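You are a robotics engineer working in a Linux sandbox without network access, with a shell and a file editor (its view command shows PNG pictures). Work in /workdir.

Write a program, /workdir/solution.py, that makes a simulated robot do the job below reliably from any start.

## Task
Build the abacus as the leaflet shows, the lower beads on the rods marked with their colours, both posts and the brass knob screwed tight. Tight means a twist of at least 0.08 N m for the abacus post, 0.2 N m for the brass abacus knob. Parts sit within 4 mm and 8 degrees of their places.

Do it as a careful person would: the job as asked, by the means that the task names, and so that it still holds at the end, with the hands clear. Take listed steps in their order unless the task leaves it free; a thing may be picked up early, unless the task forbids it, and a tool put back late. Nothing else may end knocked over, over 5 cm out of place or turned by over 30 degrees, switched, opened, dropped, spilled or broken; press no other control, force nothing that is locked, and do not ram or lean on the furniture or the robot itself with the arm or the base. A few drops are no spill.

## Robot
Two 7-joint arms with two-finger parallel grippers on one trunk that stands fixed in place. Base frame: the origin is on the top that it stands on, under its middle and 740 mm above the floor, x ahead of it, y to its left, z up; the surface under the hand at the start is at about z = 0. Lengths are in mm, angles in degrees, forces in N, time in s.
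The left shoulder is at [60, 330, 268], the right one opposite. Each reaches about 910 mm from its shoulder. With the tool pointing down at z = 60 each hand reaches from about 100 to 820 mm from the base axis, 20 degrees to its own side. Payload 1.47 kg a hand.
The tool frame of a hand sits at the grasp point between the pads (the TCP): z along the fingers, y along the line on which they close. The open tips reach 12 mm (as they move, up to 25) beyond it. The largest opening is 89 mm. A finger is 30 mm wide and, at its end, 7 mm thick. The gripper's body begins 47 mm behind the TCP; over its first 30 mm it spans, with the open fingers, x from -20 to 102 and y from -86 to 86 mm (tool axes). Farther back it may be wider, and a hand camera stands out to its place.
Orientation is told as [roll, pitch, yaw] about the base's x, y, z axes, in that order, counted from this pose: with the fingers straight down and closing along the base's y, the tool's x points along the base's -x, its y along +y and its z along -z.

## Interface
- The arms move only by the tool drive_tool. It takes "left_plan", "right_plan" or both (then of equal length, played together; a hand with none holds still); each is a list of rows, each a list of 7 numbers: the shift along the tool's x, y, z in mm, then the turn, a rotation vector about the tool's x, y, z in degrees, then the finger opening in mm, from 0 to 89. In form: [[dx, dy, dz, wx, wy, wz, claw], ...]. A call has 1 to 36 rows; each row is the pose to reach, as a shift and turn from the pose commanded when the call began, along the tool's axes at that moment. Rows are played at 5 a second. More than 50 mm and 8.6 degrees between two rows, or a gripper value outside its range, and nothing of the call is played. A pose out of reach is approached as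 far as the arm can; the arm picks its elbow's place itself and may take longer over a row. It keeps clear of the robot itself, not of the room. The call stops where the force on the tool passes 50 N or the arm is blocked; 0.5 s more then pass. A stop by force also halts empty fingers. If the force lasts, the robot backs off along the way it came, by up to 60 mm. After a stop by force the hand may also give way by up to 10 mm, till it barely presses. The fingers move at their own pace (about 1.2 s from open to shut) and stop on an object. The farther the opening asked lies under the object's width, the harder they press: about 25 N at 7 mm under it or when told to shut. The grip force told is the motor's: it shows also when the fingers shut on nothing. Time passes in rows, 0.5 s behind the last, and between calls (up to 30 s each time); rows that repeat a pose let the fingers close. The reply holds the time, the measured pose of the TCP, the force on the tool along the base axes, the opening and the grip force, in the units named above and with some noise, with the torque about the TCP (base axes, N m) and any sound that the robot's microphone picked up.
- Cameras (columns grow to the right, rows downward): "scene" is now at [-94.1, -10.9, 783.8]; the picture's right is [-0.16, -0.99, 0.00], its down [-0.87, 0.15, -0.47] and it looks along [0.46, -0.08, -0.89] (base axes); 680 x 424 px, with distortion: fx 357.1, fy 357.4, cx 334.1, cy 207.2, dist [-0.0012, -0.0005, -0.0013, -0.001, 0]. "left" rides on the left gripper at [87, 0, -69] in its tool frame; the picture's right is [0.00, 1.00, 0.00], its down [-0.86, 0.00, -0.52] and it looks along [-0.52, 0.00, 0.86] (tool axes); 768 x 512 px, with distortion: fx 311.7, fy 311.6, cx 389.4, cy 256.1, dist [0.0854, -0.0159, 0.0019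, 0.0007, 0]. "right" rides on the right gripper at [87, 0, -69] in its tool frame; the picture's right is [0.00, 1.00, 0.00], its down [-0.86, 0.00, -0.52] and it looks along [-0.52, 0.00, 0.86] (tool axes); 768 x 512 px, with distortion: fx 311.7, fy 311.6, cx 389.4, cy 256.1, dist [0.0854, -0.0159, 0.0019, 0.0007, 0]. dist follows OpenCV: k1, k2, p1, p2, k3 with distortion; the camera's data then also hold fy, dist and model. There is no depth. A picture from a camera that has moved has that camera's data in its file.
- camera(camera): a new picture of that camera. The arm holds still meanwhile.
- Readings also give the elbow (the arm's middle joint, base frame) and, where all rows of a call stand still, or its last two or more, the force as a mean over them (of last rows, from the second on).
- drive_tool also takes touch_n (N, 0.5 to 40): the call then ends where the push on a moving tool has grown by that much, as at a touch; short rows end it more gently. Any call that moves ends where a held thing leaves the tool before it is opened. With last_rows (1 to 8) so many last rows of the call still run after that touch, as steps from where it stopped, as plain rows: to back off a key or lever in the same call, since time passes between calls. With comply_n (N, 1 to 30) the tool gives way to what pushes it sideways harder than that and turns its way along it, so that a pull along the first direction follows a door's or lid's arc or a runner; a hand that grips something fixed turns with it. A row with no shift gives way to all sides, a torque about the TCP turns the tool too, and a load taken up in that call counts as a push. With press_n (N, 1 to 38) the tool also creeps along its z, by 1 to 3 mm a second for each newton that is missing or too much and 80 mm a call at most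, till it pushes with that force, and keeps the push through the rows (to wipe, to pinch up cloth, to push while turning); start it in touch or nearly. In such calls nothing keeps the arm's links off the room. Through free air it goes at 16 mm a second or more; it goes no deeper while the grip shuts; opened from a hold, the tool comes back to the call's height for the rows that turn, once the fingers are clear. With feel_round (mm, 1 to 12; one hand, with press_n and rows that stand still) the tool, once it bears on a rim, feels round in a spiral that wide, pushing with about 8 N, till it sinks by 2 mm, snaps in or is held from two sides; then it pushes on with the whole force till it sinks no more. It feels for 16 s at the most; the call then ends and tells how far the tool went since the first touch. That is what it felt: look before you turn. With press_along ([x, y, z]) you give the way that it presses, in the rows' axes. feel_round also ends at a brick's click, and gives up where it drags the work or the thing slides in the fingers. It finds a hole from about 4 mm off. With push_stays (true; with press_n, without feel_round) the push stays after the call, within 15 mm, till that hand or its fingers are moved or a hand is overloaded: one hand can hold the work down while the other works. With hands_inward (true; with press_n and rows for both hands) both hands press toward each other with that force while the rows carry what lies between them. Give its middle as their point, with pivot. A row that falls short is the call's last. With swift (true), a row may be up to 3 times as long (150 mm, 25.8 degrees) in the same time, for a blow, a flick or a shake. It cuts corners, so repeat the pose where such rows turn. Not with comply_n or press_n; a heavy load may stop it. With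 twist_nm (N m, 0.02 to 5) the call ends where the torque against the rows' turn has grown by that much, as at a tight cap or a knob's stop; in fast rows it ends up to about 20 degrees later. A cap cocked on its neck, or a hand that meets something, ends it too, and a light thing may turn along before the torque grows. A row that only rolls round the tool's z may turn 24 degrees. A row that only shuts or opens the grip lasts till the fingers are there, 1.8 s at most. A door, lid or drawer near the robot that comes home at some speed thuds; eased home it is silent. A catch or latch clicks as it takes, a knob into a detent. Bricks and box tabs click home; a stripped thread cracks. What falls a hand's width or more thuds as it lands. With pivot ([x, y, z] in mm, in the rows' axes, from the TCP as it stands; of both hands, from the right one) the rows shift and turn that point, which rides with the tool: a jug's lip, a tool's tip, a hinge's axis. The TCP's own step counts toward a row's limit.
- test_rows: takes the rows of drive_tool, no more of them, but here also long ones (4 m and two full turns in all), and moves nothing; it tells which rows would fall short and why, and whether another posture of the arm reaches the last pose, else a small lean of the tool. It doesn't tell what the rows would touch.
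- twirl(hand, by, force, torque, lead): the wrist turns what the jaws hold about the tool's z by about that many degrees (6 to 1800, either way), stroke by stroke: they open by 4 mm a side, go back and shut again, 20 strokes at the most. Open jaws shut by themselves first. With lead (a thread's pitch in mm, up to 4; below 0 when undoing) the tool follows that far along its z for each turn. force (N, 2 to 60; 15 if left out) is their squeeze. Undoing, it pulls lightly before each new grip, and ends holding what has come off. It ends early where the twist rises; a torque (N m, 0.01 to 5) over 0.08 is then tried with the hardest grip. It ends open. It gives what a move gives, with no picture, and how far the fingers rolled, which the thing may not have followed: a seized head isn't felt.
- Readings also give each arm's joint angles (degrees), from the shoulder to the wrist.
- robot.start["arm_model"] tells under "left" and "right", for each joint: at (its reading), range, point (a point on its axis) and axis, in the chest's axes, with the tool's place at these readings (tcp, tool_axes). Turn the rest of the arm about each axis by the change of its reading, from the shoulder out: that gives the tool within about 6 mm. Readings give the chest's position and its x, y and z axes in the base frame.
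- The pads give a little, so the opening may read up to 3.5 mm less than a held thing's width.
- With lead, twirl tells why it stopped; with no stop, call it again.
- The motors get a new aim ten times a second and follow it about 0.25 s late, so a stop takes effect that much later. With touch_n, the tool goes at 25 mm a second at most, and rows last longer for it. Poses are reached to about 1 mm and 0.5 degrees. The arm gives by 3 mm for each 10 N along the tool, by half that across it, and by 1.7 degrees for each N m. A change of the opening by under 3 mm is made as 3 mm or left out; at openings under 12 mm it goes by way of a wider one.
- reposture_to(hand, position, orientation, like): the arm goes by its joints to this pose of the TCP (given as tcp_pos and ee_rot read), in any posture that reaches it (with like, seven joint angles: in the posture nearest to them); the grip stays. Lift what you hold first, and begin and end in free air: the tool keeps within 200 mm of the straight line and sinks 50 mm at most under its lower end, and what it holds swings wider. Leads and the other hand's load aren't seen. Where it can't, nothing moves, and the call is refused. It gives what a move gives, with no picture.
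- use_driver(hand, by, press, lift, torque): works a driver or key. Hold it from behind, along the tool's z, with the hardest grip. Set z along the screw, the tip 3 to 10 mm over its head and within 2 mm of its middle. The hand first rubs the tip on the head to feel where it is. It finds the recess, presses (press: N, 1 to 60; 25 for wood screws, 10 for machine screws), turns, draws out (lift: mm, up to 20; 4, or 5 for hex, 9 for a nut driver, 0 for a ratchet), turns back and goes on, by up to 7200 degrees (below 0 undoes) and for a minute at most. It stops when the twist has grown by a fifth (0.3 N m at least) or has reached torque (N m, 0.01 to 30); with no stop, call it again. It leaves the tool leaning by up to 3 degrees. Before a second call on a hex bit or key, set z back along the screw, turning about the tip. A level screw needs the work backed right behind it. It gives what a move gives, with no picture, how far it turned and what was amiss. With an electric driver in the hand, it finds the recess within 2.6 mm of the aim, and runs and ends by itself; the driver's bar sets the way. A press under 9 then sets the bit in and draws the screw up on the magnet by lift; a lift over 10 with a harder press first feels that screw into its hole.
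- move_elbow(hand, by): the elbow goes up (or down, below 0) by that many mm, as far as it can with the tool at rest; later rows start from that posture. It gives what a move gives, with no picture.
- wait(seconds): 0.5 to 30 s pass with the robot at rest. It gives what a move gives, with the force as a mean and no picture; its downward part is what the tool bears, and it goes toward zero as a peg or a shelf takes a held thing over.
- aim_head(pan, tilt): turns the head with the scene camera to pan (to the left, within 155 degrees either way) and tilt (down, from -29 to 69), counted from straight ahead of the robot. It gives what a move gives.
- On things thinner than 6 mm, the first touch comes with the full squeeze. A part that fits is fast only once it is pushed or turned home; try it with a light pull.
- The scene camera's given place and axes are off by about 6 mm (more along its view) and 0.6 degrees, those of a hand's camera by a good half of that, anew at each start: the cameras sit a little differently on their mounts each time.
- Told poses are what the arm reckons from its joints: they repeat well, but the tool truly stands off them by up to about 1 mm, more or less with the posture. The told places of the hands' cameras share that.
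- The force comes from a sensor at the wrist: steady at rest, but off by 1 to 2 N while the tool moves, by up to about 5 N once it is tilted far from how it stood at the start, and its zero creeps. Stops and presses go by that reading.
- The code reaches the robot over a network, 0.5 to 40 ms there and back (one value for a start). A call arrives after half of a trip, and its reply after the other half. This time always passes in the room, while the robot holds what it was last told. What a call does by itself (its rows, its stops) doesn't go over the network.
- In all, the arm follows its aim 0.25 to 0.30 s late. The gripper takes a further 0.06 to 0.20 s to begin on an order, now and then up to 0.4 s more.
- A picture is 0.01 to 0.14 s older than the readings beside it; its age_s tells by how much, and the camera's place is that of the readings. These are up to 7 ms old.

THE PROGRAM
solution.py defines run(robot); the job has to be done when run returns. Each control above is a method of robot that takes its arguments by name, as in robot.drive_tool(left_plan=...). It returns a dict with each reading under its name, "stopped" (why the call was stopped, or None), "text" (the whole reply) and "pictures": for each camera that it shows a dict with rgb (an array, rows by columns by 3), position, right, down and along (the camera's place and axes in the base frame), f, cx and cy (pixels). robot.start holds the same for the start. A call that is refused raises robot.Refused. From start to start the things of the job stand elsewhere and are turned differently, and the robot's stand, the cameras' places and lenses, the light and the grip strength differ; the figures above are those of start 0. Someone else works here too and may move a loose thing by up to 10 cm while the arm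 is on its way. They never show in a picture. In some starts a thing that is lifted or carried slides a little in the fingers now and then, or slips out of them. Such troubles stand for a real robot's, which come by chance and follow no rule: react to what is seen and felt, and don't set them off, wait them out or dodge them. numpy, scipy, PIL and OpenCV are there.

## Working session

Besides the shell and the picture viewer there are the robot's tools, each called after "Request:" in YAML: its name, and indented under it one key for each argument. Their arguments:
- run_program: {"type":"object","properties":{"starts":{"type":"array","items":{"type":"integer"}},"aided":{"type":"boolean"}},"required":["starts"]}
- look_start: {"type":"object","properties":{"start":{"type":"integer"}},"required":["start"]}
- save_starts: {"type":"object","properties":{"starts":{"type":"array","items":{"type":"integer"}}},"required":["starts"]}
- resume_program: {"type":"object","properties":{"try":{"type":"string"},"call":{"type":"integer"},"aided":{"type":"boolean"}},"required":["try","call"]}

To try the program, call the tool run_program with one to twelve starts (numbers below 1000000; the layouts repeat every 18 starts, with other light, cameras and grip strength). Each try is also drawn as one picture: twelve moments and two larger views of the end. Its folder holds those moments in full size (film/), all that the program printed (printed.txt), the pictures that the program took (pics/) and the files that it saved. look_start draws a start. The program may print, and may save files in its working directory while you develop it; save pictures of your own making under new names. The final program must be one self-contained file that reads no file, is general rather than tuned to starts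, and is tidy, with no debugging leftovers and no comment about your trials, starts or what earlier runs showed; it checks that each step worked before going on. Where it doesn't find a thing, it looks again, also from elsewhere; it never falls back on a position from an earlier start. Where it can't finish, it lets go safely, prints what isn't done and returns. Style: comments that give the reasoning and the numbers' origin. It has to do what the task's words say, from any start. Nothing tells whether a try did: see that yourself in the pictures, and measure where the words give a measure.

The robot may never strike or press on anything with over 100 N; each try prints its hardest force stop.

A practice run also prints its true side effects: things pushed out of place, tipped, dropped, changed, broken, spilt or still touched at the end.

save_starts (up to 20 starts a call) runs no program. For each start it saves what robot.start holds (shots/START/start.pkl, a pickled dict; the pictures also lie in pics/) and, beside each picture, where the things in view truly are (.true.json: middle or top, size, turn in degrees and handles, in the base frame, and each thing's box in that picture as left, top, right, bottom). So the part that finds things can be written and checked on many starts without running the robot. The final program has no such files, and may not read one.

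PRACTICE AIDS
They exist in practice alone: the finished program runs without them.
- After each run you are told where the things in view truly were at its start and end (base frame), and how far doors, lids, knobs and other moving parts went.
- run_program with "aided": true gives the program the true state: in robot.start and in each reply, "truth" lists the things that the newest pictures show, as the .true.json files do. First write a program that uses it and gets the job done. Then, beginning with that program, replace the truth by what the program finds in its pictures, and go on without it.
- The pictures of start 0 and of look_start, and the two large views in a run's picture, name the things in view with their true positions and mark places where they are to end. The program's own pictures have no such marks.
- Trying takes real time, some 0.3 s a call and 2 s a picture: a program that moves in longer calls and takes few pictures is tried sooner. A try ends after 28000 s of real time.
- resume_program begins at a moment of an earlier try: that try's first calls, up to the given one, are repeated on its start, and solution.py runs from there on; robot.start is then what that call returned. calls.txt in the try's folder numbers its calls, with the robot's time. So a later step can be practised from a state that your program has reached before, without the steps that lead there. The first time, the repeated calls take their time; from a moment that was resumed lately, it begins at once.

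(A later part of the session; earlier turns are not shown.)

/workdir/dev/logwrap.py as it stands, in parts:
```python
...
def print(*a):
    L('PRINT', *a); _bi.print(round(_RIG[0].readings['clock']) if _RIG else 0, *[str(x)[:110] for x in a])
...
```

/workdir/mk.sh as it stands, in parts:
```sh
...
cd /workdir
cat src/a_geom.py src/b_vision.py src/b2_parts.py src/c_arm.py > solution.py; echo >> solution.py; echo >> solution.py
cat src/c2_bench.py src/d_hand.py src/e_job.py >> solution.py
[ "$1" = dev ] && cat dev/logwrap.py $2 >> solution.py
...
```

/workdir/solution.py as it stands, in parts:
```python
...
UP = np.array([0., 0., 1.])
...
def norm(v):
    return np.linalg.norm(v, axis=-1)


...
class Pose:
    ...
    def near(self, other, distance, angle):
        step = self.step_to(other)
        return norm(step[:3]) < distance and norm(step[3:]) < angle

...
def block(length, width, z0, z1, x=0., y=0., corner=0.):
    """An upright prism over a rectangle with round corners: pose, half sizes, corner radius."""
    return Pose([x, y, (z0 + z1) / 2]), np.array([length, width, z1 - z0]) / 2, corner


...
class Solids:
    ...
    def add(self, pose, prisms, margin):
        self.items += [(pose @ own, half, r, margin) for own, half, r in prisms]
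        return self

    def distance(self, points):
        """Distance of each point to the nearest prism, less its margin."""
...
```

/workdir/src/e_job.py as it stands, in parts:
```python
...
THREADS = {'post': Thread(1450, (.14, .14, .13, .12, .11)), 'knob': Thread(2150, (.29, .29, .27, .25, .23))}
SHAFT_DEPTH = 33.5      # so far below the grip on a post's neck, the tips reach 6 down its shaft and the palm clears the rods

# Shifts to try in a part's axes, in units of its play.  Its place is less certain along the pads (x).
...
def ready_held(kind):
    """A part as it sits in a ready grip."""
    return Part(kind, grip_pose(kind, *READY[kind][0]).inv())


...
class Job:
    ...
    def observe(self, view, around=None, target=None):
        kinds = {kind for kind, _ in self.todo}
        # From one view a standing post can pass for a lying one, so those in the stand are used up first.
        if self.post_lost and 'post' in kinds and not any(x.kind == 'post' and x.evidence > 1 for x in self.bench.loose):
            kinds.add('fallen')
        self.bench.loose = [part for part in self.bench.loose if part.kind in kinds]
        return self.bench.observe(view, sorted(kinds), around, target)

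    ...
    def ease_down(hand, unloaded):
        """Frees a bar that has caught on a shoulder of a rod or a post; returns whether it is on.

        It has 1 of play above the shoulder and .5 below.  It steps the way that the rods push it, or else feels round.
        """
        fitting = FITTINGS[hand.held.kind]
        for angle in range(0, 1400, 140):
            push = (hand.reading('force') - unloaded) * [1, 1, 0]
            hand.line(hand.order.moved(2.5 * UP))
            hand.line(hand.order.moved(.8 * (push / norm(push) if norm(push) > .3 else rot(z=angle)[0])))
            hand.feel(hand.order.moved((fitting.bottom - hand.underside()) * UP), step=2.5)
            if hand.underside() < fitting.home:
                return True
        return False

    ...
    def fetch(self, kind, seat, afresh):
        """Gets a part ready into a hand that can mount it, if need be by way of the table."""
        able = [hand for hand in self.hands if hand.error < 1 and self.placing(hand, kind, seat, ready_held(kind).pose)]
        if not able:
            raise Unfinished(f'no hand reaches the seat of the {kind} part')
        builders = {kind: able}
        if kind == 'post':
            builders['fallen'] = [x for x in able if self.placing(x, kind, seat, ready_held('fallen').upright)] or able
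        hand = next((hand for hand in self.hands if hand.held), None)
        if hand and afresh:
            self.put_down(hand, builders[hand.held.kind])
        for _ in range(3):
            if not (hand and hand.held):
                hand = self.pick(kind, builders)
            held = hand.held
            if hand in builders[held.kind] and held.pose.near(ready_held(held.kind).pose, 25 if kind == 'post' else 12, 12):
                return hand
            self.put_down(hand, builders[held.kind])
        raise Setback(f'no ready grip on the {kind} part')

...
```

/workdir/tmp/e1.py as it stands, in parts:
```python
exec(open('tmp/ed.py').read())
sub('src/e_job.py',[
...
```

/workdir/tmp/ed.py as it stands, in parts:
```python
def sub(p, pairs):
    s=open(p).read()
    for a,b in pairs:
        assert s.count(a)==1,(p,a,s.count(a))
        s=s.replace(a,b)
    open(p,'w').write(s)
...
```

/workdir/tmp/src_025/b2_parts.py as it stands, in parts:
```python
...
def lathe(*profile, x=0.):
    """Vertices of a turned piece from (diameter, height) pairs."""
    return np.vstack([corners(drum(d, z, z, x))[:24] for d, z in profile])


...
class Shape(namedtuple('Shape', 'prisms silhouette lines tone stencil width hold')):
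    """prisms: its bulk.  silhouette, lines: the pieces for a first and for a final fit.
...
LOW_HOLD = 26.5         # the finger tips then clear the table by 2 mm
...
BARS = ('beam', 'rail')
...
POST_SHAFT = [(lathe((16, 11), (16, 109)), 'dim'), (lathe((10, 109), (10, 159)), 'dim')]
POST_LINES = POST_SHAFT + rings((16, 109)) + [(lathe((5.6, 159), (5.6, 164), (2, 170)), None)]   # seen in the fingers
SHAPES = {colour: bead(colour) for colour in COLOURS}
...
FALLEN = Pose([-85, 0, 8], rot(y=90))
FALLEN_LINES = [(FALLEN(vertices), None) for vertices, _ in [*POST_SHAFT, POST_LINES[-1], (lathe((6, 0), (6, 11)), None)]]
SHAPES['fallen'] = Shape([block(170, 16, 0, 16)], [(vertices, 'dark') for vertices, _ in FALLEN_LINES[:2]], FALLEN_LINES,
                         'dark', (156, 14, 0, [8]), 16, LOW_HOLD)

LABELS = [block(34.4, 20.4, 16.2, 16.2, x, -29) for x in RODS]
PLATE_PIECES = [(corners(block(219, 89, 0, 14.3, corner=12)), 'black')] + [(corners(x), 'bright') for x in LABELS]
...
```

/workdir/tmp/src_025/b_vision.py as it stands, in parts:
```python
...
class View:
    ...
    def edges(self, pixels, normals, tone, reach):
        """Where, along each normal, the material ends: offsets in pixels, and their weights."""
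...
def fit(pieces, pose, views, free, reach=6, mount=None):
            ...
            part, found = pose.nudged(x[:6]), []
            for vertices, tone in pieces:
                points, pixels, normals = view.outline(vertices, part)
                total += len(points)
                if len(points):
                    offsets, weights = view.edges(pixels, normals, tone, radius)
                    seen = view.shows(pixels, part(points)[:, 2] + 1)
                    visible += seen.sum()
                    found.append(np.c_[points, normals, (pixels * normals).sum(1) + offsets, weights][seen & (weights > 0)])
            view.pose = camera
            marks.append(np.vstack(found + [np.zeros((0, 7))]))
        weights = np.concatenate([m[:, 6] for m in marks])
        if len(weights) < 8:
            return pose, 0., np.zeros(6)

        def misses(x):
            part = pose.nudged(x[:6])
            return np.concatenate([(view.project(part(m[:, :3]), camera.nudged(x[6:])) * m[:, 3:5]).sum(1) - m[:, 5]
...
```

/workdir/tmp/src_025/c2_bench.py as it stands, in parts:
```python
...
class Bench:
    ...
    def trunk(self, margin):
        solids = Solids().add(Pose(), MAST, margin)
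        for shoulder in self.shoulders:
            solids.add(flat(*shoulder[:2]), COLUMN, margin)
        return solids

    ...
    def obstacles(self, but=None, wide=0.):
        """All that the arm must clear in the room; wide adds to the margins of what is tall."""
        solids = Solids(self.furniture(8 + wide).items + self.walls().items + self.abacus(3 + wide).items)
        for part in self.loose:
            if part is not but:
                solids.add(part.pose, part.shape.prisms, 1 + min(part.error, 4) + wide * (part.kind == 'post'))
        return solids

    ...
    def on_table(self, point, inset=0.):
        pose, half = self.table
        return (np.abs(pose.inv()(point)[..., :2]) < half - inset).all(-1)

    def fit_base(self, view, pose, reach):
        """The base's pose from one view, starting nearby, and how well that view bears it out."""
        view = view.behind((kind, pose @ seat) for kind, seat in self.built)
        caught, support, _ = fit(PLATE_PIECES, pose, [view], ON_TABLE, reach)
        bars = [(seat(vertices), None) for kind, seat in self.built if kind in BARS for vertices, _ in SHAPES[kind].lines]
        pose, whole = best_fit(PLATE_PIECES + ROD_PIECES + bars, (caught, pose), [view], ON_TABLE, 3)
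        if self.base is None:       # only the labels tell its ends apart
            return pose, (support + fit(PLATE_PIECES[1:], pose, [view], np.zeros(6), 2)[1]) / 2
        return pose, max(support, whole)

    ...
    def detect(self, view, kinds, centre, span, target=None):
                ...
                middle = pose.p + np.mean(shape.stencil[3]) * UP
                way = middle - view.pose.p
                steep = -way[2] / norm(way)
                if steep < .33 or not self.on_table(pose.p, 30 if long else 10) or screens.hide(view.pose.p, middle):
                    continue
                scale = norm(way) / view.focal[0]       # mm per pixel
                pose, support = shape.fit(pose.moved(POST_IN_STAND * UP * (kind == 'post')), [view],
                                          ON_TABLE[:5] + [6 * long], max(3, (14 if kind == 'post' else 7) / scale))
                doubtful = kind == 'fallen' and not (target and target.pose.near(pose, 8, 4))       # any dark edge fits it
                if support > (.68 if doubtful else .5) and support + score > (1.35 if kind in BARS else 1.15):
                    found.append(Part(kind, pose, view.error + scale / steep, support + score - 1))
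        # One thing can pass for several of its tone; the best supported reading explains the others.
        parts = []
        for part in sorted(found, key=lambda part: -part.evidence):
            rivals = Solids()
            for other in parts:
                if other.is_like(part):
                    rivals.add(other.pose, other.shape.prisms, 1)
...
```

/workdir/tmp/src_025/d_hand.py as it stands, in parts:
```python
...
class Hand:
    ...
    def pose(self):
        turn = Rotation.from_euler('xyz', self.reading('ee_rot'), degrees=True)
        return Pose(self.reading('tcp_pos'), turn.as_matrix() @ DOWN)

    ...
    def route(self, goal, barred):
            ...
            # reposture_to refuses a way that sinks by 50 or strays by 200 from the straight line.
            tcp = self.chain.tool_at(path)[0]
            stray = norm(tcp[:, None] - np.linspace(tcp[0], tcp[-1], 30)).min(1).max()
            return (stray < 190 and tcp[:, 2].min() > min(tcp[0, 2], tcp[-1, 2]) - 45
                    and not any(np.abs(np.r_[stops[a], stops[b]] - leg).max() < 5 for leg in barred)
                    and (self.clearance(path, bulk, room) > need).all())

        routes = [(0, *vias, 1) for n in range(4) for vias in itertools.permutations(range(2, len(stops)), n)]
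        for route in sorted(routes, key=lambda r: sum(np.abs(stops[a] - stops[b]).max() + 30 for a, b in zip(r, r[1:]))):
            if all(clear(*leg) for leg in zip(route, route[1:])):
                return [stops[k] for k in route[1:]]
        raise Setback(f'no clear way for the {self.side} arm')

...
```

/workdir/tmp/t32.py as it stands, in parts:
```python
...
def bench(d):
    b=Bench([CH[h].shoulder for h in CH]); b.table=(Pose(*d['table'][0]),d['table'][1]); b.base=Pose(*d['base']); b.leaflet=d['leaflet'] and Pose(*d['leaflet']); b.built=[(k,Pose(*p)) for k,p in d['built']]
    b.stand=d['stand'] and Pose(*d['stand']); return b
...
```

```bash
cd /workdir && grep -n "def put_down" -A42 src/e_job.py | cut -d- -f2- | head -46; cat tmp/sum.py
```

```text
278:    def put_down(self, hand, builders):
        """Sets the held part where a building hand has a ready grip on it; a post goes back into the stand."""
        part = hand.held
        for _ in range(4):
            room = self.bench.obstacles()
            if part.kind == 'post':
                spots = [hand.origin.p]
            else:
                spots = np.stack(np.meshgrid(np.arange(100, 700, 40.), np.arange(-600, 600, 40.), [0.]), -1).reshape(-1, 3)
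                spare = np.minimum(room.distance(spots + 10 * UP), self.bench.trunk(110).distance(spots))
                reach = np.array([np.abs(norm((spots - x.chain.shoulder)[:, :2]) - 440) for x in (hand, *builders)])
                cost = (norm(spots - hand.pose.p) / 4 + 3 * np.maximum(75 - spare, 0)
                        + 3 * np.maximum(np.maximum(reach[0], reach[1:].min(0)) - 130, 0) + 1e4 * ~self.bench.on_table(spots, 110))
                spots = spots[np.argsort(cost)[:8]]
            rests = [Pose(spot + .5 * UP, rot(z=yaw)) for spot in spots for yaw in range(0, 360, 30)]
            regrips = [rest @ ready_held(part.kind).pose.inv() for rest in rests]
            fingers = hand_balls(part.shape.width + 2 * FINGER_ROOM)
            ready = [way.goal for x in builders for way in x.approaches(regrips, np.zeros(len(rests)), fingers, room)]
            costs = [k // 12 + 40 * (regrip not in ready) for k, regrip in enumerate(regrips)]
            bulk = np.vstack([hand_balls(part.shape.width + 10), hand.load()[:0 if part.kind == 'post' else None]])
            way = cheapest(hand.approaches([rest @ part.pose.inv() for rest in rests], costs, bulk, room, 120))
            if way is None:
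                break
            high = backed(way.goal, way.length)
            hand.go(high, way.q)
            hand.exit = high
            self.observe(hand.past_load(self.rig.picture(hand)), way.goal.p)
            if hand.clearance(way.q, bulk, self.bench.obstacles())[0] > 0:
                hand.line(backed(way.goal, 30))
                hand.feel(way.goal, step=3)
                rest = hand.pose @ part.pose
                if rest.p[2] > spots[0][2] + 8:
                    raise Setback(f'the {part.kind} part meets something where it is to be put down')
                self.bench.loose.append(Part(part.kind, flat(*rest.p[:2], rest.yaw, spots[0][2]), 3, 2))
                return self.let_go(hand)
        raise Setback(f'no room to put the {part.kind} part down')

    @staticmethod
    def let_go(hand):
        hand.set_claw(hand.held.shape.width + 9)
        hand.held = None
        hand.leave()

# condensed summary of dev logs
import sys,re,glob
for run in sorted(glob.glob(f'/workdir/runs/{sys.argv[1]}*'),key=lambda x:int(x.split('start')[1])):
    L=open(run+'/log.txt').read().split('\n'); o=[]; rolled=0; tw=0
    for l in L:
        t=l[:7].strip().split('.')[0]
        if 'twist ' in l and 'drive_' in l: tw=l.split('twist ')[1].strip()
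        if 'fingers rolled' in l: rolled+=float(re.search(r"rolled': (-?[\d.]+)",l)[1])
        if 'PRINT' in l: o.append(t+' '+l.split('PRINT')[1].replace('Trying again:','!')[:70])
        elif 'REFUSED' in l: o.append(t+' REF '+l.split(']')[-1][:60])
        elif 'OFFLIKE' in l: o.append(t+' OFFLIKE')
        elif 'test_rows' in l and 'every row' not in l: o.append(t+' '+l[10:110])
        elif 'STOP' in l and 'changed by as much' not in l and 'torque asked' not in l and 'torque grew' not in l: o.append(t+' '+l.split('STOP')[1][:100])
        elif 'SEAT' in l:
            a=eval(l[l.index('['):]); k=l.split()[2]
            if a[0]<.5 or a[0]<max(a[1:])+.08: o.append(f'{t} seat {k} {a}')
        elif 'measure:' in l:
            m=[float(x) for x in re.findall(r'-?\d+\.\d*',l.split('held')[1])[:6]]
            z=159 if m[2]>100 else 26.5
            if abs(m[0])>1.5 or abs(m[2]-z)>1.5 or abs(m[4])>1.5 or 'False' in l: o.append(f"{t} held {m[0]},{m[2]-z:.1f},{m[4]}"+(' BASE MOVED' if 'False' in l else ''))
        elif 'clinch:' in l: o.append(f"[{'+' if 'True' in l else 'X'}{tw} r{rolled:.0f}]"); rolled=0 if 'True' in l else rolled
        elif 'is_seated: False' in l: o.append(t+' NOTSEATED')
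        elif 'Traceback' in l: o.append('CRASH')
    n=sum('DONE' in l for l in L)
    print(run.split('/')[-1],f'done {n} t={t or L[-2][:7]}:','; '.join(o))
```

```bash
cd /workdir && cat > tmp/e2.py <<'E'
exec(open('tmp/ed.py').read())
sub('src/b2_parts.py',[
('''FALLEN_LINES = [(FALLEN(vertices), None) for vertices, _ in [*POST_SHAFT, POST_LINES[-1], (lathe((6, 0), (6, 11)), None)]]
SHAPES['fallen'] = Shape([block(170, 16, 0, 16)], [(vertices, 'dark') for vertices, _ in FALLEN_LINES[:2]], FALLEN_LINES,
                         'dark', (156, 14, 0, [8]), 16, LOW_HOLD)
''','''FALLEN_LINES = [(FALLEN(vertices), None)
                for vertices, _ in [*POST_SHAFT, POST_LINES[-1], (lathe((6, 0), (6, 11)), None)]]
SHAPES['fallen'] = Shape([block(170, 16, 0, 16)], [(vertices, 'dark') for vertices, _ in FALLEN_LINES[:2]],
                         FALLEN_LINES, 'dark', (156, 14, 0, [8]), 16, LOW_HOLD)
''')])
sub('src/b_vision.py',[
('''                    found.append(np.c_[points, normals, (pixels * normals).sum(1) + offsets, weights][seen & (weights > 0)])
''','''                    edges = np.c_[points, normals, (pixels * normals).sum(1) + offsets, weights]
                    found.append(edges[seen & (weights > 0)])
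''')])
sub('src/c2_bench.py',[
('''        bars = [(seat(vertices), None) for kind, seat in self.built if kind in BARS for vertices, _ in SHAPES[kind].lines]
''','''        bars = [(seat(piece), None) for kind, seat in self.built if kind in BARS for piece, _ in SHAPES[kind].lines]
'''),
('''                doubtful = kind == 'fallen' and not (target and target.pose.near(pose, 8, 4))       # any dark edge fits it
''','''                # Any long dark edge fits a lying post, so a new one needs more support.
                doubtful = kind == 'fallen' and not (target and target.pose.near(pose, 8, 4))
''')])
sub('src/d_hand.py',[
('''        for route in sorted(routes, key=lambda r: sum(np.abs(stops[a] - stops[b]).max() + 30 for a, b in zip(r, r[1:]))):
''','''        routes.sort(key=lambda route: sum(np.abs(stops[a] - stops[b]).max() + 30 for a, b in zip(route, route[1:])))
        for route in routes:
''')])
sub('src/e_job.py',[
('''SHAFT_DEPTH = 33.5      # so far below the grip on a post's neck, the tips reach 6 down its shaft and the palm clears the rods
''','''# So far below the grip on a post's neck, the tips reach 6 down its shaft and the palm clears the rods.
SHAFT_DEPTH = 33.5
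'''),
('''        if self.post_lost and 'post' in kinds and not any(x.kind == 'post' and x.evidence > 1 for x in self.bench.loose):
''','''        standing = any(part.kind == 'post' and part.evidence > 1 for part in self.bench.loose)
        if self.post_lost and 'post' in kinds and not standing:
'''),
('''    def put_down(self, hand, builders):
        """Sets the held part where a building hand has a ready grip on it; a post goes back into the stand."""
        part = hand.held
        for _ in range(4):
            room = self.bench.obstacles()
            if part.kind == 'post':
                spots = [hand.origin.p]
            else:
                spots = np.stack(np.meshgrid(np.arange(100, 700, 40.), np.arange(-600, 600, 40.), [0.]), -1).reshape(-1, 3)
                spare = np.minimum(room.distance(spots + 10 * UP), self.bench.trunk(110).distance(spots))
                reach = np.array([np.abs(norm((spots - x.chain.shoulder)[:, :2]) - 440) for x in (hand, *builders)])
                cost = (norm(spots - hand.pose.p) / 4 + 3 * np.maximum(75 - spare, 0)
                        + 3 * np.maximum(np.maximum(reach[0], reach[1:].min(0)) - 130, 0) + 1e4 * ~self.bench.on_table(spots, 110))
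                spots = spots[np.argsort(cost)[:8]]
''','''    def free_spots(self, hand, builders):
        """Near and roomy places on the table, in easy reach (310 to 570) of this hand and of a building one."""
        spots = np.stack(np.meshgrid(np.arange(100, 700, 40.), np.arange(-600, 600, 40.), [0.]), -1).reshape(-1, 3)
        spare = np.minimum(self.bench.obstacles().distance(spots + 10 * UP), self.bench.trunk(110).distance(spots))
        reach = np.array([np.abs(norm((spots - x.chain.shoulder)[:, :2]) - 440) for x in (hand, *builders)])
        strain = np.maximum(np.maximum(reach[0], reach[1:].min(0)) - 130, 0) + np.maximum(75 - spare, 0)
        return spots[np.argsort(norm(spots - hand.pose.p) / 4 + 3 * strain + 1e4 * ~self.bench.on_table(spots, 110))[:8]]

    def put_down(self, hand, builders):
        """Sets the held part where a building hand has a ready grip on it; a post goes back into the stand."""
        part = hand.held
        for _ in range(4):
            room = self.bench.obstacles()
            spots = [hand.origin.p] if part.kind == 'post' else self.free_spots(hand, builders)
'''),
('''        return spots[np.argsort(norm(spots - hand.pose.p) / 4 + 3 * strain + 1e4 * ~self.bench.on_table(spots, 110))[:8]]
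''','''        costs = norm(spots - hand.pose.p) / 4 + 3 * strain + 1e4 * ~self.bench.on_table(spots, 110)
        return spots[np.argsort(costs)[:8]]
'''),
('''            if hand in builders[held.kind] and held.pose.near(ready_held(held.kind).pose, 25 if kind == 'post' else 12, 12):
''','''            slid = 25 if kind == 'post' else 12     # so far off a ready grip it can still be mounted
            if hand in builders[held.kind] and held.pose.near(ready_held(held.kind).pose, slid, 12):
'''),
('''        It has 1 of play above the shoulder and .5 below.  It steps the way that the rods push it, or else feels round.
''','''        It has 1 of play above the shoulder and .5 below.  It steps the way that it is pushed, or else feels round.
'''),
])
E
python3 tmp/e2.py && awk 'length>120{print FILENAME": "FNR": "length}' src/*.py; ./mk.sh final; cat > tmp/unused.py <<'E'
import ast,re,collections
s=open('solution.py').read(); t=ast.parse(s)
names=set()
for n in ast.walk(t):
    if isinstance(n,(ast.FunctionDef,ast.ClassDef)): names.add(n.name)
    if isinstance(n,ast.Name) and isinstance(n.ctx,ast.Store): names.add(n.id)
    if isinstance(n,ast.Attribute) and isinstance(n.ctx,ast.Store): names.add(n.attr)
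    if isinstance(n,ast.alias): names.add(n.name.split('.')[0])
    if isinstance(n,ast.arg): names.add(n.arg)
used=collections.Counter()
for n in ast.walk(t):
    if isinstance(n,ast.Name) and isinstance(n.ctx,ast.Load): used[n.id]+=1
    if isinstance(n,ast.Attribute) and isinstance(n.ctx,ast.Load): used[n.attr]+=1
print([n for n in names if not used[n]])
E
python3 tmp/unused.py; grep -n "tones\['\|'white'\|'dim'\|'bright'\|'table'" solution.py | wc -l; ./mk.sh dev
```

```text
1665 solution.py
['__call__', 'run', '__matmul__', '__init__', '_', 'numpy']
14
1746 solution.py
```

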